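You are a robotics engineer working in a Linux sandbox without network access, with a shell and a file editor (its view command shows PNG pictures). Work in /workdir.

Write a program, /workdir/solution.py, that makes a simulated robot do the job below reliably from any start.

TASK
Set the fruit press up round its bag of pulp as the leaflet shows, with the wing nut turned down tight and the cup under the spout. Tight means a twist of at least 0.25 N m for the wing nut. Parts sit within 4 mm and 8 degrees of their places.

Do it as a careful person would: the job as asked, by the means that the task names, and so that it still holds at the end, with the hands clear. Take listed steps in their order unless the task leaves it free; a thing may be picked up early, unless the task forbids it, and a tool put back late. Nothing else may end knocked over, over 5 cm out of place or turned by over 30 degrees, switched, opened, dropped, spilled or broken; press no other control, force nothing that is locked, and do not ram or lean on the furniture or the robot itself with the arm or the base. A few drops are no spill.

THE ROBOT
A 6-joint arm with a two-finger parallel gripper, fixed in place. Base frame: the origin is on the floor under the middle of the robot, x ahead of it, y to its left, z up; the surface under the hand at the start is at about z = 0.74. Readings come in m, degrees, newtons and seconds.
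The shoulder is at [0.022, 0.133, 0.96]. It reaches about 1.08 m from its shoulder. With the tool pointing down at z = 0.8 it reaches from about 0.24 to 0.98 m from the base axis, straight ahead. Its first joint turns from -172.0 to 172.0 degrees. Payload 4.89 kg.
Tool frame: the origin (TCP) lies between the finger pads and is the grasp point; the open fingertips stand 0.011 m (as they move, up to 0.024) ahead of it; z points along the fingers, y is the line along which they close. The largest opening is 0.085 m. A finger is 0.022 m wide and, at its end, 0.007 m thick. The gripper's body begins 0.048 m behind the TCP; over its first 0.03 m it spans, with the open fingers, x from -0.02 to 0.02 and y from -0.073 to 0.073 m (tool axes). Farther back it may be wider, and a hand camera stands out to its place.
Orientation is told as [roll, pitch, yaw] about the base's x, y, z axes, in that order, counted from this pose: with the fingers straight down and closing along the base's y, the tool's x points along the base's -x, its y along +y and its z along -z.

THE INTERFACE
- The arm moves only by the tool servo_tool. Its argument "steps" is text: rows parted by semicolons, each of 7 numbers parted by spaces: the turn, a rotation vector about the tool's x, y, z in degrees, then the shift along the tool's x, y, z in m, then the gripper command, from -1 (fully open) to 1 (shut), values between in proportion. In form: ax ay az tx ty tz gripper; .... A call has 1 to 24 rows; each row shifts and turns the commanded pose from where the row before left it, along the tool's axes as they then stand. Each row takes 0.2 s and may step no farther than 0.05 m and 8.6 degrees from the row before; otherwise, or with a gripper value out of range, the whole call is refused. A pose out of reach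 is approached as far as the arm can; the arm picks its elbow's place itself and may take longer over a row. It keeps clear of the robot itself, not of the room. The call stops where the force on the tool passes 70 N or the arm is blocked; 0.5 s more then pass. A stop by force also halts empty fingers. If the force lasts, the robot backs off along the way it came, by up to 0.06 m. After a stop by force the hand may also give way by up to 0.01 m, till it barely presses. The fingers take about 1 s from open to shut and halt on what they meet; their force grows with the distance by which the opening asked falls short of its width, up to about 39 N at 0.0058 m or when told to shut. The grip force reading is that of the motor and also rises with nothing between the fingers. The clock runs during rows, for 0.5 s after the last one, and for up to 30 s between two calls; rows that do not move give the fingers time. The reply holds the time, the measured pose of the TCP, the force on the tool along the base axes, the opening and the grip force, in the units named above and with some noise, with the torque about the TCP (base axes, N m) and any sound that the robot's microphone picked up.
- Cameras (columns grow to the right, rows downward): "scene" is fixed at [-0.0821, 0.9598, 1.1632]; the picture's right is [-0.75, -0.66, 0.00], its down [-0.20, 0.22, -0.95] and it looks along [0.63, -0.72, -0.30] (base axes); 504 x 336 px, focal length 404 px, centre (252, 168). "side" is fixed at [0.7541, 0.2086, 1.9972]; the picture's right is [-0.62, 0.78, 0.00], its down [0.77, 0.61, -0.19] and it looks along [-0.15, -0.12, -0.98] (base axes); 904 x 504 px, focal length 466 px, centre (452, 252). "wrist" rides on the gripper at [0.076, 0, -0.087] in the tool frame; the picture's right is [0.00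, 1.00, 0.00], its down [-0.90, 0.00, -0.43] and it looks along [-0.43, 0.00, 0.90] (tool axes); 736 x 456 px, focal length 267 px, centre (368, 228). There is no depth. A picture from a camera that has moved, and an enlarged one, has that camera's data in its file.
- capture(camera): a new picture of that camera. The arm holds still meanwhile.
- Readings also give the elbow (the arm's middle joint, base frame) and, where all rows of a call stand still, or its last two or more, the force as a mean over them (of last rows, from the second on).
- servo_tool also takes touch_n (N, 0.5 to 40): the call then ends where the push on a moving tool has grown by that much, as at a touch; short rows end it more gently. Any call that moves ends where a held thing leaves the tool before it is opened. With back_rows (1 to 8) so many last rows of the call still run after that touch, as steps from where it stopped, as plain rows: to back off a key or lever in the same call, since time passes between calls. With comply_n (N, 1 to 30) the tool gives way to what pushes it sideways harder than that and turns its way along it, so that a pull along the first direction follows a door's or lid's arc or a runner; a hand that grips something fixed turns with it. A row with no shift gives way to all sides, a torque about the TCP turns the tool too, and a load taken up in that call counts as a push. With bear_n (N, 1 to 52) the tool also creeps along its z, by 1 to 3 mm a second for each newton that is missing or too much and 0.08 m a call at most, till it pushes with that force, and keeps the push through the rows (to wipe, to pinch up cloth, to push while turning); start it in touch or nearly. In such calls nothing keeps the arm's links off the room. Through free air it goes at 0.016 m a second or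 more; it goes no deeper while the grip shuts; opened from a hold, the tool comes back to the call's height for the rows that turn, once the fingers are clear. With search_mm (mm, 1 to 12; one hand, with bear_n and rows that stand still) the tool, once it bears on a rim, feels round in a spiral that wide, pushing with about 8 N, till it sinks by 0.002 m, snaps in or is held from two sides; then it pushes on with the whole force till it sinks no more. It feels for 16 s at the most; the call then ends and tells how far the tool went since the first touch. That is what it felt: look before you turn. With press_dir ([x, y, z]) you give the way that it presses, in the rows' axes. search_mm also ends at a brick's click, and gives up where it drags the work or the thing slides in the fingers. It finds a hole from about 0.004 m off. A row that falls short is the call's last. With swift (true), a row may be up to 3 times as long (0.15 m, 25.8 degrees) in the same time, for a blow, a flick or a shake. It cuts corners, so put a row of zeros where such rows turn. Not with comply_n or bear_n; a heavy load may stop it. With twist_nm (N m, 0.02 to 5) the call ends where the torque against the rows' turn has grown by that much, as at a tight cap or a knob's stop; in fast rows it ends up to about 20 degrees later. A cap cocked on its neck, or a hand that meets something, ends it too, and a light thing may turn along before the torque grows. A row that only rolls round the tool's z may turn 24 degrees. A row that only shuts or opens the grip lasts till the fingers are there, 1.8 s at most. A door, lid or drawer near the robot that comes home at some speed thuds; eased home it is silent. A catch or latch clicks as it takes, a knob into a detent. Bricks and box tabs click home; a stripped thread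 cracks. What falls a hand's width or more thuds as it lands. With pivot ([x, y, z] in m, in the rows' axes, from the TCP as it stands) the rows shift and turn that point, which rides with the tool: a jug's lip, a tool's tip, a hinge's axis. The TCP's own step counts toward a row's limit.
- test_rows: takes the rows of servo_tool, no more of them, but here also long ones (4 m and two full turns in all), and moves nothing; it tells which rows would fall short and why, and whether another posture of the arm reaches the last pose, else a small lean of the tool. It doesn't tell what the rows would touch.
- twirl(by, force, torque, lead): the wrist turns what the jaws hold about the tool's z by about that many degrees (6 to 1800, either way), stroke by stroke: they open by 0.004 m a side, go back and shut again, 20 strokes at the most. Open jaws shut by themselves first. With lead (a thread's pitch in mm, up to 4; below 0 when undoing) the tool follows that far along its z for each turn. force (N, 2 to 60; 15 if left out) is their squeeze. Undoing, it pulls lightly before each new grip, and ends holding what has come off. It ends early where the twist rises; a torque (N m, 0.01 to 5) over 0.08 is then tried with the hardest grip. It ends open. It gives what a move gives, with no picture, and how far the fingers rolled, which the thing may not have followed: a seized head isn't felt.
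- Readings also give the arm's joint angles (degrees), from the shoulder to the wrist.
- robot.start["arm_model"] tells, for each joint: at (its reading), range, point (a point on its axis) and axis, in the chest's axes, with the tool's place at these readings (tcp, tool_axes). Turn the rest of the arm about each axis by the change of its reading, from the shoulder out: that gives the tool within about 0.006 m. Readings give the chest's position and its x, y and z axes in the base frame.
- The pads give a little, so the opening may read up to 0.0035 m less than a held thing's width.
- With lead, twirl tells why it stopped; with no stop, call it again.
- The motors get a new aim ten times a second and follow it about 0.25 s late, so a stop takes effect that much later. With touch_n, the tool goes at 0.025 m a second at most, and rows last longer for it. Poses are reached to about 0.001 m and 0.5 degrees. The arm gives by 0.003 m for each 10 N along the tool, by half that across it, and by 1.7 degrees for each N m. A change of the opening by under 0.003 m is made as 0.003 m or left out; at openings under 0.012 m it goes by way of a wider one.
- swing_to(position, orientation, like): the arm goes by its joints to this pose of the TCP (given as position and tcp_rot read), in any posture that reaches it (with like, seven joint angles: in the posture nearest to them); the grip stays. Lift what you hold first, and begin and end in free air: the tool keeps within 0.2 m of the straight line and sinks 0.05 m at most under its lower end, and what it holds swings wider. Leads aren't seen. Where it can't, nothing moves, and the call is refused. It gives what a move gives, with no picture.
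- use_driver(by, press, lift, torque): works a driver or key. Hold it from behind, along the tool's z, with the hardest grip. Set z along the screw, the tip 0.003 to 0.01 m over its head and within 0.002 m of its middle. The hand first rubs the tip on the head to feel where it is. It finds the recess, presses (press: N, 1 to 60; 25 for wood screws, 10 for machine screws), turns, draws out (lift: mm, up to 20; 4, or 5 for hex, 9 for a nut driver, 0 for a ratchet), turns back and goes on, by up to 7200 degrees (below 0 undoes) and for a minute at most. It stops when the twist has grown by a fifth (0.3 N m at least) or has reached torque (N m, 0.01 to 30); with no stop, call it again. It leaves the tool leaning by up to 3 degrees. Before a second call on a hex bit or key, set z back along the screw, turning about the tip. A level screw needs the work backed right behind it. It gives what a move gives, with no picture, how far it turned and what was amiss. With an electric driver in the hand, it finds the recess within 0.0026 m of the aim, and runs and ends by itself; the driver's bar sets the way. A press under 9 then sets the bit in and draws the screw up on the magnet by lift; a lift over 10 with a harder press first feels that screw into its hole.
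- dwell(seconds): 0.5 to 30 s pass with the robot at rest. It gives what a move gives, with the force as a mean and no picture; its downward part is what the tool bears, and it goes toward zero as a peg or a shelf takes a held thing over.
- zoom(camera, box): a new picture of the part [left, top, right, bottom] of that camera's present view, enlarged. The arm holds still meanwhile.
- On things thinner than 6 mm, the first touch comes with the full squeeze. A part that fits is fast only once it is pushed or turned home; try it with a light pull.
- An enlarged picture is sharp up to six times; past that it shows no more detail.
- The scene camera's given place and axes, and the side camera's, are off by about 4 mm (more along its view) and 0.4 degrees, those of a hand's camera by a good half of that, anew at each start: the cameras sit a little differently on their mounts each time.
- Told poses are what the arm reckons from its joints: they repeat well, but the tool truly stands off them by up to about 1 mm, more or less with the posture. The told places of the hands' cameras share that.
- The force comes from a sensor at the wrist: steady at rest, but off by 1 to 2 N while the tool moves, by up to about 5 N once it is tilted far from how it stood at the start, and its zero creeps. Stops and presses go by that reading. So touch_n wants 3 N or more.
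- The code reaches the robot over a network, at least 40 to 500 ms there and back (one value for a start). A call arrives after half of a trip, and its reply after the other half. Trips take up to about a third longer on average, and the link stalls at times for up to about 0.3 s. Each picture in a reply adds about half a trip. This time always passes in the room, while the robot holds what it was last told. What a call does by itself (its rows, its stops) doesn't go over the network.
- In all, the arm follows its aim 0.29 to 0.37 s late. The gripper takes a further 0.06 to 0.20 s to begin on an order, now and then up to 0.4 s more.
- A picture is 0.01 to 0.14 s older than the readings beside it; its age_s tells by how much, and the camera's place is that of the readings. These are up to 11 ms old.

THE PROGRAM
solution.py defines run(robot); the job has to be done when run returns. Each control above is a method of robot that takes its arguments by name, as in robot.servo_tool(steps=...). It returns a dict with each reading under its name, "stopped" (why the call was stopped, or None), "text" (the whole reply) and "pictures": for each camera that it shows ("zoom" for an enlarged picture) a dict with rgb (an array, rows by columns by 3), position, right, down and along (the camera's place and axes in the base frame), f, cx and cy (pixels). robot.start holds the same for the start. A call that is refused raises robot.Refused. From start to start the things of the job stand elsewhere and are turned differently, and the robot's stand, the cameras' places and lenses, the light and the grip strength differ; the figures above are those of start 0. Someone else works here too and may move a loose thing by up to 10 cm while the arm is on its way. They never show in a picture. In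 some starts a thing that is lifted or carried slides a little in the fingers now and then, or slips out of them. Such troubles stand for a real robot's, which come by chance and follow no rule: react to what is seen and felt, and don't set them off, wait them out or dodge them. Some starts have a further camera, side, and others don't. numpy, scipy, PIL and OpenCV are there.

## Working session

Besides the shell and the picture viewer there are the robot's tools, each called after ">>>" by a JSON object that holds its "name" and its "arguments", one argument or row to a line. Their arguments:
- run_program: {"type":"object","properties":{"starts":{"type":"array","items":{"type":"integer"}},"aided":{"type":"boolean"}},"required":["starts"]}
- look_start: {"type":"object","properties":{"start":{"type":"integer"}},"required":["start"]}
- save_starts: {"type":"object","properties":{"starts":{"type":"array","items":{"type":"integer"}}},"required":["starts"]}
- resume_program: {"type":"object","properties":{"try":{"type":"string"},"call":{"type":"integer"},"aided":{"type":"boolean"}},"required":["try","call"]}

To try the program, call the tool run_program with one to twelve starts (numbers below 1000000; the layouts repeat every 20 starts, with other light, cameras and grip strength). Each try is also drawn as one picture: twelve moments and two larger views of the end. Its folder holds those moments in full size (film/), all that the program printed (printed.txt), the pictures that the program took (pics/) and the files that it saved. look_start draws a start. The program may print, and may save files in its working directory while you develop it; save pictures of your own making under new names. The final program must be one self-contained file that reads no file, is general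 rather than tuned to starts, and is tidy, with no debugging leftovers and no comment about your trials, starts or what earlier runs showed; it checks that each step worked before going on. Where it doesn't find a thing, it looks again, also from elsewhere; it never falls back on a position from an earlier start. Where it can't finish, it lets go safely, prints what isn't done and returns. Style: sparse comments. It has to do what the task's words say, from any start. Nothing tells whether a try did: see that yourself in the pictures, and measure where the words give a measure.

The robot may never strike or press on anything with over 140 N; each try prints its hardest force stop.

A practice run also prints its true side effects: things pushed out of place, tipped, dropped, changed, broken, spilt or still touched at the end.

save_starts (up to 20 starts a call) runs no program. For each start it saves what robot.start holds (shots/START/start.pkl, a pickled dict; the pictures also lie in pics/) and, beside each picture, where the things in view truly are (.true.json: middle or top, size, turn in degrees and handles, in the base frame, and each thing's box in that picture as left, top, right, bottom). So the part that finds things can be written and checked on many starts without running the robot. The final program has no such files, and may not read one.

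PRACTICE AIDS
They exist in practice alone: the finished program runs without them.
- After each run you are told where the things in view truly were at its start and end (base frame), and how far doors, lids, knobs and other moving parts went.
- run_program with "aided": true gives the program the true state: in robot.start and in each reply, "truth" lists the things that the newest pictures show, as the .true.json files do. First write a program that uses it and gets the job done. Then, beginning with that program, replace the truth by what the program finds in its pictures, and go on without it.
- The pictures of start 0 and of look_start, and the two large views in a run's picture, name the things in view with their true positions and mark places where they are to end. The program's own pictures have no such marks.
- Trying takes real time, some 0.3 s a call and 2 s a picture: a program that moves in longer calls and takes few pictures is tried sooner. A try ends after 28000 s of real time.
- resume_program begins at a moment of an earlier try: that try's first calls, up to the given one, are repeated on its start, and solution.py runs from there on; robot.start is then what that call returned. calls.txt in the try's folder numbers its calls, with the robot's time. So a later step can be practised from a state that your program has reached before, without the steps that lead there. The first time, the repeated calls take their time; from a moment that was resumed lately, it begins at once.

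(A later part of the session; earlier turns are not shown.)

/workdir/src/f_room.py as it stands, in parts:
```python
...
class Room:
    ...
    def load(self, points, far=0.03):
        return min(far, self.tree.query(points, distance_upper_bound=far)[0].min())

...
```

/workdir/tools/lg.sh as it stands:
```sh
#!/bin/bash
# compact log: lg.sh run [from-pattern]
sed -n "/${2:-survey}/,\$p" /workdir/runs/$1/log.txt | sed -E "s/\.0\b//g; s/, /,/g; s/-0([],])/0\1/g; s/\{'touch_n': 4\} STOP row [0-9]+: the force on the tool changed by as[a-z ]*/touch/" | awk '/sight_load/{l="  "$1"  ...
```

```bash
cd /workdir && tools/lg.sh 011_start0 "survey" 150 | head -150; cat tools/x_trace.py
```

```text
  30 survey missing [] mount [0.5,0.2,1][0.1,-0.1,0] press [628.8,100.4,740] 0.1 leaf 1
== 30 cup
  30 plan w56.2 at[0,0,31] bite8 lean 0/0 0.0s
  33 recheck True [0.7,0.1,0][0,0,-2.9]
    46 t81 touch53.7 F [-0.2,-0.2,0.1] M [0.04,-0.09,-0.01] w 54.5
  44 L0.96[1.3,1,-1.9][0,-1.1,0] P[-0.7,-0.6,-0.1][0,0,0] low 3
  49 misfit 3.5 1 1.00 at[149.5,0.2,13.1]
== 49 back basket half
  49 plan w10.1 at[70,0,78] bite11 lean 20/20 0.1s
  52 recheck True [0.4,0.2,0][0,0,0]
    63 t110 touch156.5 F [0.1,-0.2,-0.9] M [0.08,-0.01,0.03] w 9.9
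  61 L0.96[-0.3,-0.2,-0.3][0.5,0,0.5] P[0,0.1,0][0,0,0] low -0.5
  66 misfit 0.5 0.1 0.96 at[-1.1,0.2,66.1]
== 66 front basket half
  66 plan w10.1 at[70,0,78] bite11 lean 20/20 0.0s
  70 recheck True [-0.1,-0.6,0][0,0,0]
    81 t143 touch157.4 F [-0.8,-0.1,0.7] M [0.06,-0.02,0.04] w 9.6
  79 L0.95[-0.4,1.6,-0.1][2.4,-0.4,-0.4] P[0,-0.2,-0.1][0,0,0] low 0.4
  84 misfit 0.5 0.4 0.95 at[0.3,-0.4,66.3]
== 84 left pin
  84 plan w6 at[0,0,20] bite5 lean 0/0 0.0s
  87 recheck True [0.3,0.5,0][0,0,0.2]
    98 t173 touch181.9 F [-0.2,-0.5,0.6] M [0.06,-0.04,0.02] w 6.1
  96 L0.77[-0.7,0.9,0.4][0.3,0.2,0.4] P[-0.4,-0.3,-0.1][0,0,-0.8] low -0.7
  101 misfit 1 1.1 0.88 at[-0.7,-83.7,141.9]
== 101 right pin
  101 plan w6 at[0,0,20] bite5 lean 0/0 0.0s
  104 recheck True [-0.2,0,0][0,0,-0.2]
    115 t202 touch182.1 F [-0.3,-0.3,0.6] M [0.01,-0.05,0] w 6.1
  113 L0.84[-1.1,0.3,0.1][0.3,0.7,0.5] P[-0.4,0.1,-0.2][0,0,-0.7] low -0.1
  118 misfit 0.8 0.7 0.83 at[-0.6,83.1,142.6]
== 118 back plate
  118 plan w15 at[31,15,19] bite4 lean 20/20 1.3s
  121 recheck True [-0.1,-0.3,0][0,0,0]
    132 t236 touch159 F [-0.7,-0.5,0.8] M [0.09,-0.08,0.05] w 14.8
  130 L0.98[-1.3,0.7,-0.7][-0.4,-0.8,-0.5] P[0.6,0.1,0.1][0,0,0] low 1.3
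  135 misfit 0.5 0.8 0.98 at[-1.2,0.1,120.4]
== 135 front plate
  135 plan w15 at[31,-15,19] bite4 lean 20/20 1.2s
  139 recheck True [0.1,0.4,0][0,0,-0.3]
    151 t276 touch157.7 F [-0.2,-0.9,0.9] M [0.18,-0.07,0.03] w 14.8
  149 L0.95[-0.8,0.8,-1][0.1,0,0.4] P[0,-0.3,0][0,0,0] low 0.4
  154 misfit 1 0.7 0.98 at[1,-1.2,120.1]
== 154 left lower block
  154 plan w20 at[-30,0,10] bite3 lean 10/10 1.8s
  158 recheck True [-0.6,0,0][0,0,0]
    170 t310 touch177 F [0,-0.4,-0.1] M [0.09,-0.03,0] w 20
  168 L0.96[-0.3,0.9,0.3][0.4,0.1,-0.5] P[0.4,0,0.1][0,0,0] low 0.5
  173 misfit 0.5 0.6 1.00 at[-0.2,-24.7,165.2]
== 173 right lower block
  173 plan w20 at[-30,0,10] bite3 lean 10/10 1.5s
  177 recheck True [-0.2,-0.4,0][0,0,0]
    187 t340 touch177.6 F [0.1,0.2,0.2] M [0,-0.01,0.03] w 20
  185 L0.99[0.4,0.4,1.1][0.1,-0.2,-0.2] P[-0.1,0,0.1][0,0,0] low 0.6
  190 misfit 0.4 0.8 0.99 at[0.1,24.9,145.2]
== 190 back upper block
  190 plan w20 at[30,0,10] bite6 lean 10/10 0.7s
  193 recheck True [0.2,-0.5,0][0,0,-0.1]
    205 t370 touch193.9 F [0,-0.3,0.7] M [0.05,-0.02,0.01] w 20
  203 L1.00[-1.5,0.5,0.3][-0.1,0.3,-0.2] P[0,0.3,0.1][0,0,0] low 0.2
  208 misfit 0.8 0.3 1.00 at[-24.4,0.5,185.4]
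== 208 front upper block
  208 plan w20 at[30,0,10] bite6 lean 10/10 0.9s
  212 recheck True [0.3,-0.3,0][0,0,0]
    223 t403 touch195 F [-0.4,-0.3,0.7] M [0.06,-0.09,0.04] w 20
  221 L0.98[-1.4,1.1,1.3][0.2,0.7,-0.3] P[0.2,0.2,0.1][0,0,0] low 0.2
  226 misfit 0.4 0.6 1.00 at[24.5,0,185.2]
== 226 pressure disc
  226 plan w34 at[0,0,12] bite4 lean 0/0 0.4s
  229 recheck True [-0.8,0.3,0][0,0,-0.3]
    241 t436 touch218.2 F [-0.2,-0.4,-2.1] M [0.06,-0.04,0.02] w 33.1
  239 L0.84[1,0.7,0.2][-0.3,0.4,0.3] P[-0.2,0,-0.2][0,0,0] low 1.8
  244 misfit 1.5 0 0.96 at[-0.7,0.2,186.1]
== 244 thrust washer
  244 plan w38 at[0,0,5] bite3 lean 0/0 0.1s
  247 recheck True [0.3,0.3,0][0,0,0.3]
    258 t465 touch228.9 F [-0.1,-0.4,0] M [0.05,-0.03,0.01] w 37.1
  256 L0.88[-0.3,0.4,1.1][0.1,-0.3,-0.1] P[0,-0.2,-0.2][0,0,0] low 0.6
  261 misfit 0.8 1.1 0.89 at[0.3,-0.5,203.4]
== 261 wing nut
  261 plan w32 at[0,0,13] bite8 lean 0/0 0.0s
  264 recheck True [0.4,0.3,0][0,0,0]
    276 t495 touch253.2 F [0.1,-0.8,-2.5] M [0,-0.05,-0.02] w 31.9
  274 L0.87[-0.4,0.2,-0.7][0.3,0,-0.3] P[0,0.2,-0.1][0,0,0] low 13.4
    277 t500 {'twist_nm': 0.15} STOP  z 252.1 F [1.1,-2.8,1.1] M [-0.14,-0.19,0.05] w 31.9
  284 regrip nut[-0.4,0.1,223.5] w31.9 j-12.2
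    285 t519 {'twist_nm': 0.15} STOP  z 252 F [6.8,1.8,3.4] M [0.02,-0.25,0.04] w 31.9
  292 regrip nut[-0.5,0,222.5] w31.9 j-12
    293 t539 {'twist_nm': 0.15} STOP  z 250.4 F [2,-2.6,3.9] M [-0.08,-0.13,0.05] w 31.9
  300 regrip nut[-0.1,-0.1,221.5] w31.9 j-10.9
    301 t557 {'twist_nm': 0.15} STOP  z 249.8 F [9.1,-1.2,2.9] M [0.03,-0.24,0.05] w 31.9
  308 regrip nut[-0.5,0.1,220.1] w31.9 j-11.5
    309 t576 {'twist_nm': 0.15} STOP  z 247.8 F [3.8,-0.8,1.1] M [-0.16,-0.16,0.05] w 31.9
  316 regrip nut[-0.5,-0.2,219.4] w31.9 j-12.8
    317 t595 {'twist_nm': 0.15} STOP  z 247.2 F [-1.3,-4.3,4] M [0.12,0.03,0.04] w 31.9
  324 regrip nut[0.1,-0.1,219] w31.9 j-12.6
    325 t614 {'twist_nm': 0.15} STOP  z 247 F [8.8,3.5,1.8] M [0.17,-0.08,0.05] w 31.9
  332 regrip nut[-0.7,-0.3,217] w31.9 j-13.1
    333 t633 {'twist_nm': 0.15} STOP  z 244.6 F [-3.5,-2.5,3.9] M [0.09,0,0.04] w 31.9
  340 regrip nut[-0.1,-0.2,217.1] w31.9 j-13
    341 t652 {'twist_nm': 0.15} STOP  z 245.5 F [5.3,-2.9,3.6] M [-0.05,-0.11,0.05] w 31.9
  348 regrip nut[-0.3,-0.1,215.7] w31.9 j-13.3
    349 t671 {'twist_nm': 0.15} STOP  z 243.1 F [1.6,-3.1,1.5] M [-0.32,-0.14,0.06] w 31.9
  356 regrip nut[-0.3,-0.1,215.1] w31.9 j-13.3
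    357 t689 {'twist_nm': 0.15} STOP  z 242.7 F [7.8,-0.5,-0.4] M [-0.06,-0.34,0.06] w 31.9
  364 regrip nut[-0.7,-0.1,213.3] w31.9 j-12.8
    365 t708 {'twist_nm': 0.15} STOP  z 241.7 F [-0.8,-1.4,5.1] M [0.27,-0.05,0.04] w 31.9
  372 regrip nut[-0.3,-0.1,213.1] w31.9 j-12.3
    373 t723 {'twist_nm': 0.15} STOP row 6: the torque grew by the amount asked; the c z 241.7 F [-0.6,-0.7,-0.1] M [-0.13,0.03,-0.21] w 31.9
    374 t725 {'twist_nm': np.float64(0.24)} STOP row 4: the torque grew by the amount asked; the c z 241.6 F [-0.6,-0.8,0.1] M [-0.02,0.04,-0.2] w 31.
    375 t726 {'twist_nm': np.float64(0.24999999999999997)} STOP row 4: the torque grew by the amount asked; the c z 241.6 F [-1.1,-0.7,-0.1] M [0.1,-0
    376 t730 {'twist_nm': np.float64(0.29)} STOP  z 241.6 F [-0.2,-0.7,-0.3] M [0.1,0.01,0.06] w 31.3
    377 t734 {'twist_nm': np.float64(0.32999999999999996)} STOP row 8: the torque grew by the amount asked; the c z 241.6 F [0.7,-0.4,-0.4] M [-0.07,0
    378 t735 {'twist_nm': np.float64(0.36)} STOP row 4: the torque grew by the amount asked; the c z 241.6 F [-0.6,-0.8,-0.3] M [0.11,-0.06,-0.23] w 3
    379 t736 {'twist_nm': np.float64(0.21999999999999997)} STOP row 4: the torque grew by the amount asked; the c z 241.6 F [-0.4,-0.4,-0.6] M [0.13,-
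    380 t737 {'twist_nm': np.float64(0.37)} STOP row 4: the torque grew by the amount asked; the c z 241.6 F [0.7,-0.5,-0.6] M [0.01,0.16,-0.12] w 30.
    381 t738 {'twist_nm': np.float64(0.32999999999999996)} STOP row 4: the torque grew by the amount asked; the c z 241.6 F [-0.6,-0.4,0.2] M [0.1,0.0
    382 t739 {'twist_nm': np.float64(0.24999999999999997)} STOP row 3: the torque grew by the amount asked; the c z 241.6 F [-1.4,-0.8,0.4] M [0.2,-0.
    383 t740 {'twist_nm': np.float64(0.31999999999999995)} STOP row 4: the torque grew by the amount asked; the c z 241.6 F [0.6,-0.4,-0.5] M [-0.01,0
    384 t742 {'twist_nm': np.float64(0.37)} STOP row 3: the torque grew by the amount asked; the c z 241.6 F [0.4,-0.5,-0.3] M [-0.09,0.26,-0.17] w 30
    385 t743 {'twist_nm': np.float64(0.27999999999999997)} STOP row 3: the torque grew by the amount asked; the c z 241.6 F [-0.5,-0.5,0.8] M [-0.04,0
    386 t744 {'twist_nm': np.float64(0.29)} STOP row 3: the torque grew by the amount asked; the c z 241.6 F [0.8,-0.1,-0.4] M [-0.14,0.2,-0.07] w 30.
    387 t745 {'twist_nm': np.float64(0.38)} STOP row 3: the torque grew by the amount asked; the c z 241.5 F [1.1,-0.3,-0.6] M [-0.1,0.26,-0.12] w 30.
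    388 t746 {'twist_nm': np.float64(0.32999999999999996)} STOP row 4: the torque grew by the amount asked; the c z 241.5 F [-1.9,-0.9,0.1] M [0.27,-0
    389 t747 {'twist_nm': np.float64(0.38)} STOP row 3: the torque grew by the amount asked; the c z 241.5 F [-1.7,-0.7,0.6] M [0.2,-0.14,-0.11] w 30.
    390 t748 {'twist_nm': np.float64(0.33999999999999997)} STOP row 4: the torque grew by the amount asked; the c z 241.5 F [-1,-0.9,-0.6] M [0.32,-0.
    391 t750 {'twist_nm': np.float64(0.37)} STOP row 3: the torque grew by the amount asked; the c z 241.5 F [-0.9,-0.9,-0.4] M [0.27,-0.37,-0.06] w 3
    392 t751 {'twist_nm': np.float64(0.39)} STOP row 4: the torque grew by the amount asked; the c z 241.5 F [-1.7,-0.5,1.5] M [0.06,0.15,-0.08] w 30.
    393 t752 {'twist_nm': np.float64(0.37)} STOP row 3: the torque grew by the amount asked; the c z 241.5 F [1,-0.5,-0.5] M [0.14,-0.25,0.07] w 30.7
    394 t753 {'twist_nm': np.float64(0.31999999999999995)} STOP row 3: the torque grew by the amount asked; the c z 241.5 F [-0.4,-0.4,0.8] M [-0.05,0
    395 t754 {'twist_nm': np.float64(0.38)} STOP row 3: the torque grew by the amount asked; the c z 241.4 F [-1.6,-0.6,0.3] M [0.17,-0.14,-0.12] w 31
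    396 t755 {'twist_nm': np.float64(0.32999999999999996)} STOP row 3: the torque grew by the amount asked; the c z 241.4 F [-0.9,-0.3,1.1] M [-0.08,0
    397 t756 {'twist_nm': np.float64(0.37)} STOP row 3: the torque grew by the amount asked; the c z 241.4 F [-2.2,-0.6,0.8] M [0.22,-0.29,-0.03] w 31
    398 t758 {'twist_nm': np.float64(0.42)} STOP row 3: the torque grew by the amount asked; the c z 241.4 F [-1.8,-0.4,2.2] M [-0.01,0.32,-0.04] w 31
    399 t759 {'twist_nm': np.float64(0.41)} STOP row 4: the torque grew by the amount asked; the c z 241.4 F [0.5,-0.3,-0.3] M [-0.02,0.19,-0.11] w 31
    400 t760 {'twist_nm': np.float64(0.33999999999999997)} STOP row 3: the torque grew by the amount asked; the c z 241.4 F [0.9,-0.2,-0.3] M [-0.06,0
    401 t761 {'twist_nm': np.float64(0.41)} STOP row 3: the torque grew by the amount asked; the c z 241.4 F [-0.8,-0.5,0.6] M [0.03,0.12,-0.11] w 31.
    402 t762 {'twist_nm': np.float64(0.33999999999999997)} STOP row 3: the torque grew by the amount asked; the c z 241.3 F [0.7,-0.6,-0.4] M [0.07,-0
    403 t763 {'twist_nm': np.float64(0.36)} STOP row 3: the torque grew by the amount asked; the c z 241.3 F [0.7,-0.9,-0.6] M [0.18,-0.33,0.05] w 31.
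    404 t764 {'twist_nm': np.float64(0.33999999999999997)} STOP row 3: the torque grew by the amount asked; the c z 241.3 F [-1.8,-0.8,1.2] M [0.16,0.
    405 t766 {'twist_nm': np.float64(0.38)} STOP row 4: the torque grew by the amount asked; the c z 241.3 F [-0.5,-0.4,-0.4] M [0.08,-0.05,-0.02] w 3
    406 t767 {'twist_nm': np.float64(0.41)} STOP row 3: the torque grew by the amount asked; the c z 241.3 F [-0.3,-0.9,-0.3] M [0.13,-0.04,-0.01] w 3
    407 t768 {'twist_nm': np.float64(0.39999999999999997)} STOP row 3: the torque grew by the amount asked; the c z 241.3 F [0.5,-0.9,-0.2] M [0.04,0.
    408 t769 {'twist_nm': np.float64(0.41)} STOP row 4: the torque grew by the amount asked; the c z 241.3 F [-0.2,-0.8,-0.4] M [0.1,-0.03,0] w 31.3
    409 t770 {'twist_nm': np.float64(0.39)} STOP row 3: the torque grew by the amount asked; the c z 241.3 F [0.1,-0.6,-0.1] M [0.09,-0.01,0] w 31.3
    410 t771 {'twist_nm': np.float64(0.39)} STOP row 3: the torque grew by the amount asked; the c z 241.3 F [-0.4,-0.8,-0.3] M [0.12,-0.05,0] w 31.3
    411 t772 {'twist_nm': np.float64(0.39)} STOP row 3: the torque grew by the amount asked; the c z 241.3 F [-0.4,-0.7,-0.4] M [0.1,-0.06,0] w 31.3
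    412 t774 {'twist_nm': np.float64(0.39)} STOP row 3: the torque grew by the amount asked; the c z 241.3 F [0.9,-0.4,-0.7] M [-0.03,0.08,-0.01] w 31
    413 t775 {'twist_nm': np.float64(0.39999999999999997)} STOP row 4: the torque grew by the amount asked; the c z 241 F [-0.4,-0.8,-0.5] M [0.12,0,-
    414 t776 {'twist_nm': np.float64(0.39999999999999997)} STOP row 3: the torque grew by the amount asked; the c z 241 F [-0.2,-0.8,-0.5] M [0.13,-0.
import pickle,time,traceback
LOG=[]
def log(*a): LOG.append(' '.join(str(x) for x in a))
def mm(v,d=1): return np.round(np.asarray(v,float)*1000,d).tolist()
def dd(A,B):
    d=inv(A)@B; return f'{mm(d[:3,3])}{np.round(np.degrees(untwist(d)[3:]),1).tolist()}'.replace(' ','')
class Rec:
    def __init__(s,r): s.r=r; s.start=r.start; s.Refused=r.Refused; s.n=0; s.calls=[]; s.truth=None; s.job=None
    def __getattr__(s,name):
        def f(**k):
            s.n+=1; r=getattr(s.r,name)(**k); s.truth=r.get('truth') or s.truth
            s.calls.append((name,k,{a:b for a,b in r.items() if a!='pictures'}))
            if name=='test_rows' and 'row' in str(r.get('would fall short')): log('   ',s.n,'TEST',r['text'][:200])
            if name in('servo_tool','dwell'):
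                extra={a:b for a,b in k.items() if a!='steps'}; snd=[f'{a}={b}' for a,b in r.items() if 'sound' in a or 'heard' in a]
                if r['stopped'] or snd or 'twist_nm' in k: log('   ',s.n,f"t{r['clock']:.0f}",extra,'STOP' ,str(r['stopped'])[11:60],'z',mm(r['position'][2]-.74),'F',r['force'],'M',r['moment'],'w',mm(r['width']),*snd)
            return r
        return f
def traced(job,rec):
    def wrapm(name,after):
        old=getattr(job,name,None)
        if old is None: return
        def f(*a,**k):
            pre=dict(grip=job.grip,t=time.time(),poses={t:t.pose for t in job.things})
            try: r=old(*a,**k)
            except Trouble as e:
                if not getattr(e,'logged',0): log('  !',rec.n,name,type(e).__name__,str(e)[:120]); e.logged=1
                raise
            m=after(r,pre,*a,**k)
            if m: log(' ',rec.n,name,m)
            return r
        setattr(job,name,f)
    def plan(r,pre,thing,target,*a,**k):
        if r is None: return 'none'
        g,i,j=r[:3]; A,B=thing.pose@i@g.pose,target@j@g.pose
        return f'w{mm(g.width)} at{mm((g.pose@g.pads)[:3,3],0)} bite{mm(lead(g.width)-g.pads[2,3])} lean {angle(A[:3,2],-EZ):.0f}/{angle(B[:3,2],-EZ):.0f} {time.time()-pre["t"]:.1f}s'
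    wrapm('plan',plan)
    wrapm('recheck',lambda r,pre,t,*a,**k:f'{r} {dd(pre["poses"][t],t.pose)}')
    wrapm('pick',lambda r,pre,*a,**k:f'w{mm(job.arm.width)} F{job.arm.force.tolist()}')
    wrapm('sight_load',lambda r,pre,*a,**k:f'{r:.2f} {dd(job.grasp.pads@SAME,job.grip@job.grasp.pose@job.grasp.pads)}')
    wrapm('sight_place',lambda r,pre,v,st,*a,**k:dd(job.press.pose@st.target,r))
    wrapm('lower',lambda r,pre,*a,**k:mm(r))
    wrapm('misfit',lambda r,pre,t,st,*a,**k:f'{mm(r[0])} {r[1]:.1f} {r[2]:.2f} at{mm(apply(inv(job.press.pose),t.pose[:3,3]))}')
    wrapm('regrip',lambda r,pre,n,*a,**k:f'nut{mm(apply(inv(job.press.pose),n.pose[:3,3]))} w{mm(job.arm.width)} j{job.arm.joints[5]}')
    wrapm('survey',lambda r,pre,*a,**k:f'missing {[k.name for k in job.missing()]} mount {dd(SAME,job.mount)} press {mm(job.press.pose[:3,3])} {job.back:.1f} leaf {len(job.of_kind(LEAFLET))}')
    for name in ('travel','move','bring','screw','release','seat'): wrapm(name,lambda *a,**k:None)
    old=job.do
    def do(step,*a,**k): log('==',rec.n,step.name); return old(step,*a,**k)
    job.do=do
    look=job.look; job.shots=[]
    def lk(*a,**k):
        v=look(*a,**k); job.shots.append(dict(n=rec.n,tool=job.arm.tool,width=job.arm.width,mount=job.mount,grey=job.grey,things=[(t.kind.name,t.pose) for t in job.things],held=job.things.index(job.held) if job.held else None)); return v
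    job.look=lk
def run(robot):
    rec=Rec(robot); job=Job(rec); traced(job,rec)
    try: job.work()
    except Exception: log(traceback.format_exc()[-900:]); print('EXC',traceback.format_exc()[-150:])
    open('log.txt','w').write('\n'.join(LOG)+'\n'); pickle.dump(dict(calls=rec.calls,shots=job.shots,start={k:v for k,v in robot.start.items() if k!='pictures'},things=[(t.kind.name,t.pose) for t in job.things]),open('rec.pkl','wb'))
    return job
```

```bash
cd /workdir && tools/lg.sh 011_start0 "survey" 170 | tail -12; ls runs/011_start0 runs/011_start0/film | head -40; python3 - <<'E'
import pickle
r=pickle.load(open('/workdir/runs/011_start0/rec.pkl','rb'))
for n in (277,373,374,376,377,398,530):
    name,k,rep=r['calls'][n-1]; print(n,name,{a:b for a,b in k.items() if a!='steps'}); print(rep['text'][:700]); print()
E
```

```text
    521 t894 {'twist_nm': np.float64(0.21)} STOP row 3: the torque grew by the amount asked; the c z 240.7 F [0,-0.5,-0.7] M [0.11,-0.12,-0.23] w 31.9
    522 t895 {'twist_nm': np.float64(0.21999999999999997)} STOP row 3: the torque grew by the amount asked; the c z 240.7 F [0.4,-0.4,-0.8] M [0.1,0.02,-0.27] w 31.9
    523 t896 {'twist_nm': np.float64(0.17999999999999997)} STOP row 3: the torque grew by the amount asked; the c z 240.7 F [-0.6,-0.2,-0.9] M [0.08,-0.2,-0.21] w 31.9
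    524 t897 {'twist_nm': np.float64(0.24)} STOP row 3: the torque grew by the amount asked; the c z 240.6 F [0.3,-0.3,-0.7] M [0.09,0.16,-0.23] w 31.9
    525 t898 {'twist_nm': np.float64(0.21999999999999997)} STOP row 3: the torque grew by the amount asked; the c z 240.6 F [1,-0.5,-0.5] M [0.09,0.05,-0.2] w 31.9
    526 t900 {'twist_nm': np.float64(0.24999999999999997)} STOP row 3: the torque grew by the amount asked; the c z 240.6 F [-0.1,-0.7,-0.8] M [0.12,-0.03,-0.33] w 31.9
    527 t901 {'twist_nm': np.float64(0.11999999999999994)} STOP row 3: the torque grew by the amount asked; the c z 240.6 F [1,-0.2,-0.7] M [0.06,0.12,-0.22] w 31.9
    528 t902 {'twist_nm': np.float64(0.22999999999999998)} STOP row 3: the torque grew by the amount asked; the c z 240.6 F [1.2,-0.6,-0.6] M [0.14,0.04,-0.21] w 31.9
    529 t903 {'twist_nm': np.float64(0.24)} STOP row 3: the torque grew by the amount asked; the c z 240.6 F [-0.4,-0.3,0.6] M [0.07,0.18,-0.31] w 31.9
    530 t904 {'twist_nm': np.float64(0.13999999999999996)} STOP row 3: the torque grew by the amount asked; the c z 240.5 F [-0.3,-0.7,-0.5] M [0.15,-0.3,-0.2] w 31.9
    531 t905 {'twist_nm': np.float64(0.24999999999999997)} STOP row 4: the torque grew by the amount asked; the c z 240.5 F [0.1,-0.6,-0.6] M [0.11,0.02,-0.41] w 31.9
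  534 misfit 0.6 1.3 0.48 at[-0.2,0.9,211.8]
runs/011_start0:
calls.txt
film
film.png
log.txt
pics
printed.txt
rec.pkl
solution.py

runs/011_start0/film:
00_0s.png
01_43s.png
02_73s.png
03_120s.png
04_173s.png
05_217s.png
06_310s.png
07_383s.png
08_528s.png
09_735s.png
10_815s.png
11_913s.png
277 servo_tool {'twist_nm': 0.15}
clock: 500.2
position: [0.6311, 0.1001, 0.9921]
tcp_rot: [0.0, -0.1, -171.8]
force: [1.1, -2.8, 1.1]
moment: [-0.14, -0.19, 0.05]
width: 0.0319
grip_force: 38.6
joint angles: [-3.4, 13.3, 0.0, 97.5, 110.7, 90.0, 168.4]
elbow: [0.158, 0.0009, 1.3739]
joints allow a turn about the tool's z of: [0.0, -340.0]
chest position: [-0.0001, 0.0, 0.9602]
chest axes: [[1.0, 0.0, 0.0], [0.0, 1.0, 0.0001], [0.0, -0.0001, 1.0]]

373 servo_tool {'twist_nm': 0.15}
clock: 723.4
position: [0.63, 0.1, 0.9817]
tcp_rot: [-0.2, -0.1, -19.7]
force: [-0.6, -0.7, -0.1]
moment: [-0.13, 0.03, -0.21]
width: 0.0319
grip_force: 39.0
joint angles: [-3.4, 13.7, 0.0, 98.8, 112.5, 90.2, 16.3]
elbow: [0.1611, 0.0011, 1.3729]
joints allow a turn about the tool's z of: [160.0, -190.0]
chest position: [-0.0001, 0.0001, 0.9602]
chest axes: [[1.0, 0.0, 0.0], [0.0, 1.0, 0.0], [0.0, 0.0, 1.0]]
stopped in row 6: the torque grew by the amount asked; the commanded pose is now the measured one

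374 servo_tool {'twist_nm': np.float64(0.24)}
clock: 724.7
position: [0.63, 0.1, 0.9816]
tcp_rot: [-0.1, -0.1, -20.9]
force: [-0.6, -0.8, 0.1]
moment: [-0.02, 0.04, -0.2]
width: 0.0319
grip_force: 38.9
joint angles: [-3.4, 13.6, 0.0, 98.8, 112.5, 90.1, 17.5]
elbow: [0.1599, 0.001, 1.373]
joints allow a turn about the tool's z of: [150.0, -190.0]
chest position: [-0.0001, 0.0001, 0.9602]
chest axes: [[1.0, 0.0, 0.0], [0.0, 1.0, 0.0], [0.0, 0.0, 1.0]]
stopped in row 4: the torque grew by the amount asked; the commanded pose is now the measured one

376 servo_tool {'twist_nm': np.float64(0.29)}
clock: 729.8
position: [0.6299, 0.1, 0.9816]
tcp_rot: [0.0, -0.1, -33.5]
force: [-0.2, -0.7, -0.3]
moment: [0.1, 0.01, 0.06]
width: 0.0313
grip_force: 38.6
joint angles: [-3.4, 13.6, 0.0, 98.8, 112.6, 90.1, 30.1]
elbow: [0.1599, 0.001, 1.373]
joints allow a turn about the tool's z of: [140.0, -200.0]
chest position: [-0.0001, 0.0001, 0.9602]
chest axes: [[1.0, 0.0, 0.0], [0.0, 1.0, 0.0], [0.0, 0.0, 1.0]]

377 servo_tool {'twist_nm': np.float64(0.32999999999999996)}
clock: 733.5
position: [0.6299, 0.1, 0.9816]
tcp_rot: [0.0, -0.2, -39.8]
force: [0.7, -0.4, -0.4]
moment: [-0.07, 0.09, 0.03]
width: 0.0307
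grip_force: 38.8
joint angles: [-3.4, 13.6, 0.0, 98.8, 112.6, 90.1, 36.4]
elbow: [0.1599, 0.001, 1.373]
joints allow a turn about the tool's z of: [130.0, -210.0]
chest position: [-0.0001, 0.0001, 0.9602]
chest axes: [[1.0, 0.0, 0.0], [0.0, 1.0, 0.0], [0.0, 0.0, 1.0]]
stopped in row 8: the torque grew by the amount asked; the commanded pose is now the measured one

398 servo_tool {'twist_nm': np.float64(0.42)}
clock: 757.5
position: [0.6298, 0.1002, 0.9814]
tcp_rot: [0.0, -0.7, -50.4]
force: [-1.8, -0.4, 2.2]
moment: [-0.01, 0.32, -0.04]
width: 0.0313
grip_force: 39.7
joint angles: [-3.2, 13.5, 0.0, 99.1, 113.1, 90.5, 47.3]
elbow: [0.1599, 0.001, 1.373]
joints allow a turn about the tool's z of: [120.0, -220.0]
chest position: [-0.0001, 0.0001, 0.9602]
chest axes: [[1.0, 0.0, 0.0], [0.0, 1.0, 0.0], [0.0, 0.0, 1.0]]
stopped in row 3: the torque grew by the amount asked; the commanded pose is now the measured one

530 servo_tool {'twist_nm': np.float64(0.13999999999999996)}
clock: 904.1
position: [0.6298, 0.0993, 0.9805]
tcp_rot: [0.0, -1.3, -84.2]
force: [-0.3, -0.7, -0.5]
moment: [0.15, -0.3, -0.2]
width: 0.0319
grip_force: 39.0
joint angles: [-3.0, 13.8, 0.0, 98.9, 112.9, 91.2, 81.2]
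elbow: [0.1611, 0.0021, 1.373]
joints allow a turn about the tool's z of: [90.0, -250.0]
chest position: [-0.0001, 0.0001, 0.9602]
chest axes: [[1.0, 0.0, 0.0], [0.0, 1.0, 0.0], [0.0, 0.0, 1.0]]
stopped in row 3: the torque grew by the amount asked; the commanded pose is now the measured one
```

```bash
cd /workdir && cat src/b_models.py src/c_view.py
```

```text
# ---------------------------------------------------------------- the hand

OPENING = 0.0853


def linkage(width):
    """Joints of one finger as (y, z) in the tool frame, in mm."""
    y = 37 - (OPENING - width) / MM / 2
    z = np.sqrt(57.5 ** 2 - y ** 2)
    q = np.arctan2(37, 44) - np.arctan2(y, z)
    knuckle = np.array([13.2 + y, z - 77.1])
    crank = np.array([30.6 + 31.7 * np.cos(q - 0.119), 31.7 * np.sin(q - 0.119) - 83.1])
    return knuckle, crank


def lead(width):
    """How far the fingertips stand ahead of the TCP."""
    return (linkage(width)[0][1] + 44.3) * MM


def hand_boxes(width):
    """The hand as boxes (pose, half sizes) in the tool frame; the two pads come first."""
    knuckle, crank = linkage(width)
    face, tip = width / MM / 2, lead(width) / MM

    def bar(a, b, half_x, half_y, side=1, ends=0.0):
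        a, b = np.array(a, float) * (side, 1), np.array(b, float) * (side, 1)
        T = shift(0, *(a + b) / 2 * MM) @ turn(EX, -bearing((b - a)[::-1]))
        return T, np.array([half_x, half_y, norm(b - a) / 2 + ends]) * MM

    links = [((face + 3.5, tip - 38), (face + 3.5, tip), 11, 3.5, 0),
             ((face + 9.5, tip - 42), (face + 8.5, tip - 6), 7, 3.5, 0),
             (knuckle, knuckle + (18, -6.5), 14, 6.5, 5),
             ((13.2, -77.1), knuckle, 19.5, 6, 5),
             (crank, knuckle + (18, -6.5), 14, 6.5, 6),
             ((30.6, -83.1), crank, 14, 8, 7)]
    boxes = [bar(a, b, hx, hy, side, ends) for a, b, hx, hy, ends in links for side in (1, -1)]
    boxes += [bar((0, -100), (0, -63), 18, 39), bar((0, -240), (0, -98), 38, 40)]
    boxes += [(shift(-0.044, 0, -0.101), np.array([12, 18, 21]) * MM),
              (shift(0.081, 0, -0.098) @ turn(EY, -25.5), np.array([14, 14, 14]) * MM),
              (shift(0.052, 0, -0.112), np.array([18, 10, 13]) * MM)]
    return boxes


def hand_mesh(width):
    sizes = [(T, half / MM + 0.7) for T, half in hand_boxes(width)[:13]]
    return Mesh(*[("black", put(box(-x, x, -y, y, -z, z), T)) for T, (x, y, z) in sizes])


# ---------------------------------------------------------------- the things

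def press_mesh():
    """Origin on the table under the spindle, x toward the spout."""
    solids = [("brown", box(-103.6, 191.8, -107.7, 107.7, 0, 9.6)),
              ("red", rod([(96, 61), (96, 66.7)], 48)),
              ("red", tube(92.1, 96, 66.7, 79, 48, (7, 353))),
              ("red", box(95, 141.8, -11.9, 11.9, 60.8, 65)),
              ("red", put(tube(28.2, 32.8, 9.6, 16, 12, (90, 270)), shift(0.15))),
              ("pulp", rod([(60.2, 66.7), (60.2, 114), (58.7, 117.5), (55, 119)], 24)),
              ("steel", rod([(7.4, 119), (7.4, 229.3), (5.5, 233.7)]))]
    for side in (1, -1):
        solids.append(("red", box(95, 141.8, side * 9.2, side * 11.9, 65, 75.2)))
        solids += [("steel", put(rod([(4.9, 9.6), (4.9, 10.6)], 10), shift(x, side * 0.0963)))
                   for x in (-0.0922, 0.1804)]
    return Mesh(*solids)


def leaflet_mesh():
    lean = shift(z=0.006) @ turn(EY, -30)
    drawings = [("print", put(box(0, 0.6, y - 26, y + 26, z - 22, z + 22), lean))
                for y in (-150, -50, 50, 150) for z in (38, 122, 214)]
    return Mesh(("paper", put(box(-2, 0, -210, 210, 0, 300), lean)), *drawings)


def basket_mesh():
    """Origin on the basket's axis, x through the middle slat."""
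    slats = [("slat", put(box(65.1, 72.9, -8.4, 8.4, 0, 87.8), turn(EZ, 19.75 * k))) for k in range(-4, 5)]
    hoops = [("black", tube(72.9, 75.2, z, z + 11.3, 18, (-87.5, 87.5))) for z in (14.4, 64.4)]
    eye = ring([(3.6, 60.3), (7.5, 60.3), (7.5, 76), (5.1, 76), (3.6, 74)], 14)
    return Mesh(*slats, *hoops, *[("black", put(eye, shift(0.011, y))) for y in (0.0836, -0.0836)])


def pin_mesh():
    """Origin under the middle of the bridge, x through the prongs."""
    prong = rod([(1.2, -19), (2.6, -16), (2.6, 0)], 8)
    return Mesh(("steel", box(-10.9, 10.9, -3, 3, 5, 27.3)), ("steel", box(-14.8, 14.8, -2.7, 2.7, 0, 5)),
                *[("steel", put(prong, shift(x))) for x in (0.011, -0.011)])


def nut_mesh():
    wing = rod([(6.3, 13), (4.9, 48.7), (8.5, 52.4), (9.4, 56.2), (8.5, 60), (4.2, 63.7)], 10)
    return Mesh(("red", tube(8.4, 16, 0, 26, 24)),
                *[("red", put(wing, shift(z=0.016) @ turn(EY, a))) for a in (90, -90)])


def cup_mesh():
    return Mesh(("white", ring([(0.1, 0), (26.5, 0), (27.6, 40), (25.8, 40), (24.7, 2), (0.1, 2)], 28)),
                ("blue", tube(25.8, 28.1, 40, 42, 28)))


def plate_mesh():
    return Mesh(("pale", tube(9.5, 61.8, 0, 10, 20, (-90, 90))), ("pale", box(23.5, 38.5, -41.9, 41.9, 10, 25.8)))


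def block_mesh():
    return Mesh(("brown", box(-46, 46, -10, 10, 0, 20)))


def disc_mesh():
    return Mesh(("black", ring([(8.8, 0), (33, 0), (33, 6), (17, 6), (17, 18), (8.8, 18)])))


def washer_mesh():
    return Mesh(("brass", ring([(8.8, 0), (19, 0), (19, 9), (9.9, 9), (8.8, 8)], 28)))


def holder_mesh():
    return Mesh(("pale", box(-42, 42, -25, 25, 0, 25)))


# ---------------------------------------------------------------- pictures and edge fitting

MATERIALS = ["red", "brown", "slat", "pale", "brass", "pulp", "black", "blue", "white", "steel", "paper", "print"]


class View:
    """A picture with its camera; `mount` corrects the camera's told place, `grey` is the table's colour."""

    def __init__(self, picture, tool, width, mount, grey):
        axes = np.column_stack([picture[k] for k in ("right", "down", "along")])
        self.told = pose(picture["position"], Rotation.from_matrix(axes).as_matrix())
        self.camera = self.told @ mount
        self.f = picture["f"]
        self.centre = np.array([picture["cx"], picture["cy"]]) - 0.5
        self.smooth = cv2.GaussianBlur(np.asarray(picture["rgb"], np.float32)[..., :3], (0, 0), 0.8)
        self.size = np.array(self.smooth.shape[1::-1])
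        self.hand = [(hand_mesh(width), tool)]
        self.grey = grey

    @property
    def eye(self):
        return self.camera[:3, 3]

    @cached_property
    def materials(self):
        """For each material, how much each pixel looks like it."""
        logs = np.log(self.smooth + 6) - np.float32(self.grey)
        light, a, b = logs[..., 1], logs[..., 0] - logs[..., 1], logs[..., 1] - logs[..., 2]
        strength, hue = np.hypot(a, b), np.degrees(np.arctan2(b, a))

        def band(low, high, least):
            return ramp(hue, low - 6, low) * ramp(hue, high + 6, high) * ramp(strength, least / 2, least)

        plain = ramp(strength, 0.2, 0.1)
        blue = cv2.blur(np.clip(b, -0.03, 0.02), (41, 41)) - b
        glint = cv2.morphologyEx(light, cv2.MORPH_GRADIENT, np.ones((3, 3)))
        return np.stack([band(-12, 16, 0.4), band(32, 50, 0.3), band(40, 60, 0.3), band(49, 70, 0.3),
                         band(65, 85, 0.45), band(54, 82, 0.18), plain * ramp(light, -0.35, -0.6),
                         ramp(blue, 0.012, 0.04), plain * ramp(light, -1.0, -0.7), ramp(glint, 0.08, 0.25),
                         plain * ramp(light, -0.7, -0.4), ramp(strength, 0.08, 0.16)])

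    def project(self, points):
        q = apply(inv(self.camera), points)
        return self.f * q[..., :2] / np.maximum(q[..., 2:], 1e-3) + self.centre

    def scale(self, point):
        """Pixels to the metre at a point."""
        return self.f / max((point - self.eye) @ self.camera[:3, 2], 0.02)

    def inside(self, pixels, margin=0):
        return np.all((pixels >= margin) & (pixels <= self.size - 1 - margin), -1)

    def sees(self, points, bodies):
        seen = self.inside(self.project(points), 3)
        seen[seen] = ~hidden(self.eye, points[seen], [*bodies, *self.hand])
        return seen

    def sample(self, layers, which, points):
        u, v = np.moveaxis(np.clip(np.rint(self.project(points)), 0, self.size - 1).astype(int), -1, 0)
        return layers[which, v, u]

    def covered(self, bodies):
        """Mask of the pixels that the bodies or the hand take up, and of the picture's border."""
        mask = np.pad(np.zeros(self.size[::-1] - 2, np.uint8), 1, constant_values=1)
        for mesh, T in [*bodies, *self.hand]:
            points = apply(T, mesh.points)
            ahead = (apply(inv(self.camera), points)[:, 2] > 0.005)[mesh.faces].all(1)
            front = np.linalg.det((points - self.eye)[mesh.faces]) < 0
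            for corners in np.clip(self.project(points), -5000, 5000)[mesh.faces[ahead & front]]:
                cv2.fillConvexPoly(mask, np.rint(corners).astype(np.int32), 1)
        return cv2.dilate(mask, np.ones((3, 3))) > 0

    def outline(self, mesh, T, others=(), count=500):
        """Points along the visible edges of a mesh, and the edges' directions, in its own frame."""
        eye = apply(inv(T), self.eye)
        ends = mesh.points[mesh.edges]
        facing = np.einsum("efk,ek->ef", mesh.normals[mesh.edge_faces], unit(eye - ends[:, 0]))
        rim = (facing[:, 0] > 0) != (facing[:, 1] > 0)
        keep = rim | (mesh.sharp & (facing.min(1) > 0.12))
        ends, rim = ends[keep], rim[keep]
        pixels = self.project(apply(T, ends))
        lengths = np.clip(norm(pixels[:, 1] - pixels[:, 0]), 1e-6, 2000)
        total = np.cumsum(lengths)
        stride = max(3.0, total[-1] / (2 * count))
        marks = np.arange(stride / 2, total[-1], stride)
        which = np.searchsorted(total, marks)
        along = ends[which, 1] - ends[which, 0]
        points = ends[which, 1] - along * ((total[which] - marks) / lengths[which])[:, None]
        seen = self.sees(apply(T, points), [(mesh, T), *others])
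        return points[seen], unit(along[seen]), rim[which][seen]

    def find_edges(self, pixels, normals, reach):
        """Offset and strength of the likeliest picture edge across each point."""
        steps = np.arange(-np.ceil(reach) - 3, np.ceil(reach) + 4)
        profile = 0
        for side in (-2, 0, 2):
            at = (pixels + side * normals[:, ::-1] * [1, -1])[:, None] + steps[:, None] * normals[:, None]
            profile = profile + cv2.remap(self.smooth, at.astype(np.float32), None, cv2.INTER_LINEAR,
                                          borderMode=cv2.BORDER_REPLICATE) / 3
        slope = (profile[:, 2:] - profile[:, :-2]) / (profile.mean((1, 2), keepdims=True) + 20)
        grey = slope.mean(2, keepdims=True)
        strength = np.sqrt(grey[..., 0] ** 2 + 3 * ((slope - grey) ** 2).sum(2))
        before, here, after = strength[:, :-2], strength[:, 1:-1], strength[:, 2:]
        steps = steps[2:-2]
        merit = here / (here + 0.12) * np.exp(-1.5 * (steps / reach) ** 2)
        best = np.argmax(merit * ((here >= before) & (here > after)), 1)
        b, h, a = (s[np.arange(len(best)), best] for s in (before, here, after))
        peak = (h >= b) & (h > a)
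        return steps[best] + np.clip(0.5 * (a - b) / np.maximum(2 * h - a - b, 1e-6), -0.5, 0.5), h * peak

    def match(self, T, points, along, reach):
        """Edge equations for small twists of the body and the camera, with their misses, trust and reach."""
        world = apply(T, points)
        pixels = self.project(world)
        normals = unit(self.project(world + 1e-4 * along @ T[:3, :3].T) - pixels)[:, ::-1] * [1, -1]
        q = apply(inv(self.camera), world)
        per_metre = self.f / q[:, 2]
        span = np.clip(reach * np.median(per_metre), 2.5, 60)
        offset, strength = self.find_edges(pixels, normals, span)
        slope = np.c_[normals, -(normals * q[:, :2]).sum(1) / q[:, 2]]
        own = slope @ self.camera[:3, :3].T @ T[:3, :3]
        return (np.c_[own, np.cross(points, own), -slope, -np.cross(q, slope)],
                offset / per_metre, ramp(strength, 0.02, 0.1), span / per_metre)


def slack(frame, millimetres, degrees):
    """Stiffness of a guess that may be off by so much along and about the axes of `frame`."""
    R, p = frame[:3, :3], frame[:3, 3]
    spread = np.block([[R, np.cross(p, R.T).T], [np.zeros((3, 3)), R]])
    spread = spread * np.r_[np.multiply(millimetres, MM), np.radians(degrees)]
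    return np.linalg.inv(spread @ spread.T)


def settle(equations, stiffness, drift):
    """Robust least squares step; `drift` is how far the guess has been left already."""
    J, miss, trust, span = (np.concatenate(part) for part in zip(*equations))
    J, step = J[:, :len(drift)], np.zeros(len(drift))
    share = trust * min(1, 150 / len(miss)) / (0.3 * span + 0.0003) ** 2
    for _ in range(6):
        weighted = J.T * (share / (1 + ((miss - J @ step) / (0.3 * span)) ** 2) ** 2)
        step = np.linalg.solve(weighted @ J + stiffness, weighted @ miss - stiffness @ drift)
    return step


def fit(views, mesh, guess, stiffness, others, reach):
    """Moves a model onto the pictures' edges; also gives the share of its outline that they bear out."""
    T = guess
    for span in np.geomspace(reach, 0.001, 3 + int(2 * np.log2(reach / 0.001))):
        outlines = [(view, *view.outline(mesh, T, others, 250)) for view in views]
        outlines = [o for o in outlines if o[3].sum() >= 8]
        if not outlines:
            return guess, 0.0
        equations = [view.match(T, points, along, span) for view, points, along, _ in outlines]
        T = T @ twist(settle(equations, stiffness, untwist(inv(guess) @ T)))
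    checks = [view.match(T, points[rim], along[rim], 0.0015)[1:] for view, points, along, rim in outlines]
    miss, trust, span = (np.concatenate(part) for part in zip(*checks))
    return T, float(np.mean(ramp(trust, 0, 0.5) * ramp(np.abs(miss) / span, 0.6, 0.3)))


def calibrate(views, mesh, T):
    """The press's pose and the hand camera's error, from views of the press at several turns of the wrist."""
    guess, mount = T, SAME
    stiffness = block_diag(slack(SAME, (20, 20, 0.4), (0.1, 0.1, 10)), slack(SAME, (2, 2, 3), (0.3, 0.3, 0.3)))
    for span in (0.008, 0.006, 0.004, 0.003, 0.002, 0.0015, 0.001, 0.001):
        outlines = [(view, view.outline(mesh, T)) for view in views]
        equations = [view.match(T, points, along, span) for view, (points, along, _) in outlines if len(points)]
        step = settle(equations, stiffness / len(views), np.r_[untwist(inv(guess) @ T), untwist(mount)])
        T, mount = T @ twist(step[:6]), mount @ twist(step[6:])
        for view in views:
            view.camera = view.told @ mount
    return T, mount
```

View /workdir/runs/011_start0/film.png

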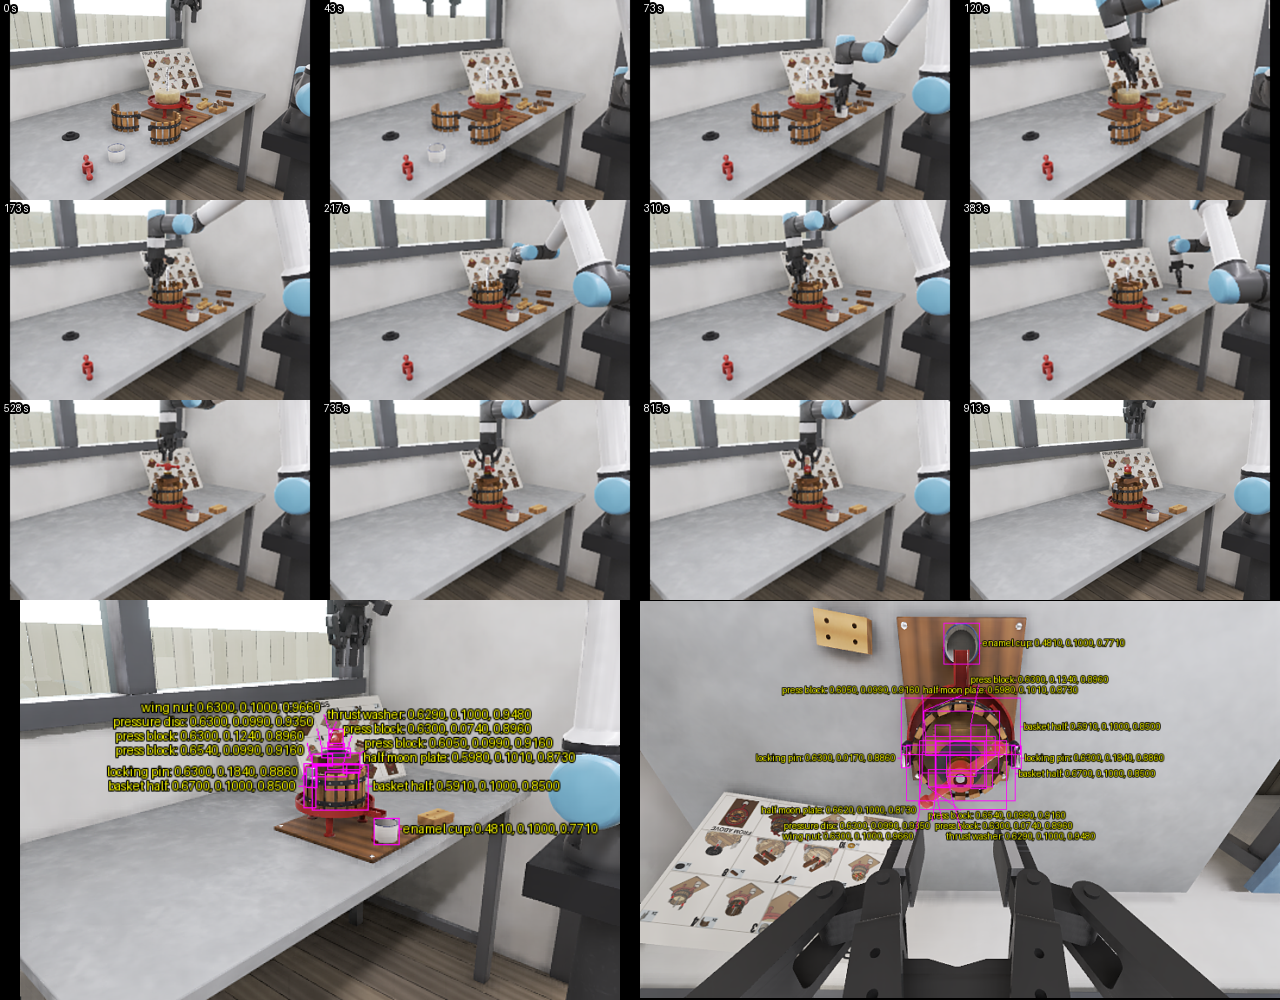

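```bash
cd /workdir && cat runs/011_start0/printed.txt | head; python3 - <<'E'
import pickle,numpy as np
r=pickle.load(open('/workdir/runs/011_start0/rec.pkl','rb'))
for n in list(range(372,532,6)):
    name,k,rep=r['calls'][n-1]; print(n,rep['tcp_rot'],rep['moment'],rep['width'],round(k.get('twist_nm',0),2))
print(r['calls'][-1][2].get('truth'))
E
cat tools/ov.py
```

```text
372 [-0.3, -0.1, 9.0] [0.27, 0.0, -0.03] 0.0319 0
378 [0.0, -0.2, -41.0] [0.11, -0.06, -0.23] 0.0307 0.36
384 [0.0, -0.3, -44.8] [-0.09, 0.26, -0.17] 0.0307 0.37
390 [0.0, -0.5, -47.4] [0.32, -0.4, 0.02] 0.0307 0.34
396 [0.0, -0.7, -49.7] [-0.08, 0.32, -0.08] 0.0313 0.33
402 [0.0, -0.8, -52.0] [0.07, -0.27, 0.03] 0.0313 0.34
408 [0.0, -0.9, -54.0] [0.1, -0.03, 0.0] 0.0313 0.41
414 [0.0, -0.8, -55.4] [0.13, -0.04, -0.01] 0.0313 0.4
420 [0.0, -0.9, -56.8] [0.14, -0.03, 0.0] 0.0313 0.41
426 [0.0, -0.9, -58.0] [0.12, -0.02, -0.01] 0.0313 0.39
432 [0.0, -0.9, -59.1] [0.1, -0.07, 0.01] 0.0313 0.4
438 [0.0, -0.9, -60.3] [0.1, 0.0, -0.01] 0.0313 0.41
444 [0.0, -1.0, -61.4] [0.14, -0.01, -0.01] 0.0313 0.39
450 [0.0, -1.0, -62.5] [0.1, 0.04, -0.01] 0.0313 0.4
456 [0.0, -1.0, -63.6] [0.09, 0.0, -0.01] 0.0313 0.39
462 [0.0, -1.0, -64.7] [0.16, -0.01, 0.0] 0.0313 0.39
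468 [0.0, -1.1, -65.8] [0.16, -0.07, -0.01] 0.0313 0.41
474 [0.0, -1.1, -66.9] [0.15, -0.01, -0.02] 0.0313 0.41
480 [0.0, -1.1, -67.9] [0.11, -0.03, -0.02] 0.0313 0.4
486 [0.0, -1.1, -69.0] [0.15, -0.01, -0.01] 0.0313 0.42
492 [0.0, -1.2, -70.1] [0.08, -0.02, -0.03] 0.0313 0.41
498 [0.0, -1.2, -71.2] [0.11, -0.06, -0.04] 0.0313 0.42
504 [0.0, -1.3, -72.5] [0.13, -0.02, -0.03] 0.0316 0.4
510 [0.0, -1.3, -74.1] [0.11, -0.08, -0.09] 0.0316 0.34
516 [0.0, -1.3, -76.5] [0.13, -0.05, -0.17] 0.0316 0.28
522 [0.0, -1.3, -79.9] [0.1, 0.02, -0.27] 0.0319 0.22
528 [0.0, -1.3, -82.9] [0.14, 0.04, -0.21] 0.0319 0.23
[{'name': 'basket half', 'centre': [0.67, 0.1, 0.85], 'size': [0.182, 0.071, 0.088], 'yaw': -90.0, 'tilt': 0, 'foot_top_z': [0.806, 0.894]}, {'name': 'locking pin', 'centre': [0.63, 0.017, 0.886], 'size': [0.006, 0.03, 0.047], 'yaw': -90.0, 'tilt': 0, 'foot_top_z': [0.863, 0.91]}, {'name': 'half moon plate', 'centre': [0.662, 0.1, 0.873], 'size': [0.124, 0.062, 0.026], 'yaw': -90.0, 'tilt': 0, 'foot_top_z': [0.86, 0.886]}, {'name': 'basket half', 'centre': [0.591, 0.1, 0.85], 'size': [0.182, 0.071, 0.088], 'yaw': 90.0, 'tilt': 0, 'foot_top_z': [0.806, 0.894]}, {'name': 'locking pin', 'centre': [0.63, 0.184, 0.886], 'size': [0.006, 0.03, 0.047], 'yaw': -90.0, 'tilt': 0, 'foot_top_z': [0.863, 0.91]}, {'name': 'half moon plate', 'centre': [0.598, 0.101, 0.873], 'size': [0.124, 0.062, 0.026], 'yaw': 90.0, 'tilt': 0, 'foot_top_z': [0.86, 0.886]}, {'name': 'press block', 'centre': [0.605, 0.099, 0.916], 'size': [0.092, 0.02, 0.02], 'yaw': -91.0, 'tilt': 0, 'foot_top_z': [0.906, 0.926]}, {'name': 'press block', 'centre': [0.654, 0.099, 0.916], 'size': [0.092, 0.02, 0.02], 'yaw': -90.0, 'tilt': 0, 'foot_top_z': [0.906, 0.926]}, {'name': 'press block', 'centre': [0.63, 0.074, 0.896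], 'size': [0.092, 0.02, 0.02], 'yaw': 1.0, 'tilt': 0, 'foot_top_z': [0.886, 0.906]}, {'name': 'press block', 'centre': [0.63, 0.124, 0.896], 'size': [0.092, 0.02, 0.02], 'yaw': 180.0, 'tilt': 0, 'foot_top_z': [0.886, 0.906]}, {'name': 'pressure disc', 'centre': [0.63, 0.099, 0.935], 'size': [0.066, 0.066, 0.018], 'yaw': -118.0, 'tilt': 0, 'foot_top_z': [0.925, 0.944]}, {'name': 'thrust washer', 'centre': [0.629, 0.1, 0.948], 'size': [0.038, 0.038, 0.009], 'yaw': -148.0, 'tilt': 0, 'foot_top_z': [0.944, 0.953]}, {'name': 'enamel cup', 'centre': [0.481, 0.1, 0.771], 'size': [0.056, 0.055, 0.042], 'yaw': -87.0, 'tilt': 0, 'foot_top_z': [0.75, 0.792]}, {'name': 'wing nut', 'centre': [0.63, 0.1, 0.966], 'size': [0.128, 0.032, 0.026], 'yaw': -51.0, 'tilt': 0, 'foot_top_z': [0.953, 0.979]}]
# ov.py run scale cols n1 n2 ... : pictures at those calls with the models as then believed (n<0: plain)
exec(open('/workdir/tools/dev.py').read())
S,d=shots(sys.argv[1]); ims=[]; ns=[]
for n in map(int,sys.argv[4:]):
    k=max(k for k in S if k<=abs(n)); v=viewof(S[k]); ns.append(str(k)); ims.append(draw(v,bodiesof(S[k])) if n>0 else cv2.imread(S[k]['file']))
mont(ims,'/workdir/v/m.png',int(sys.argv[3]),float(sys.argv[2]),ns)
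```

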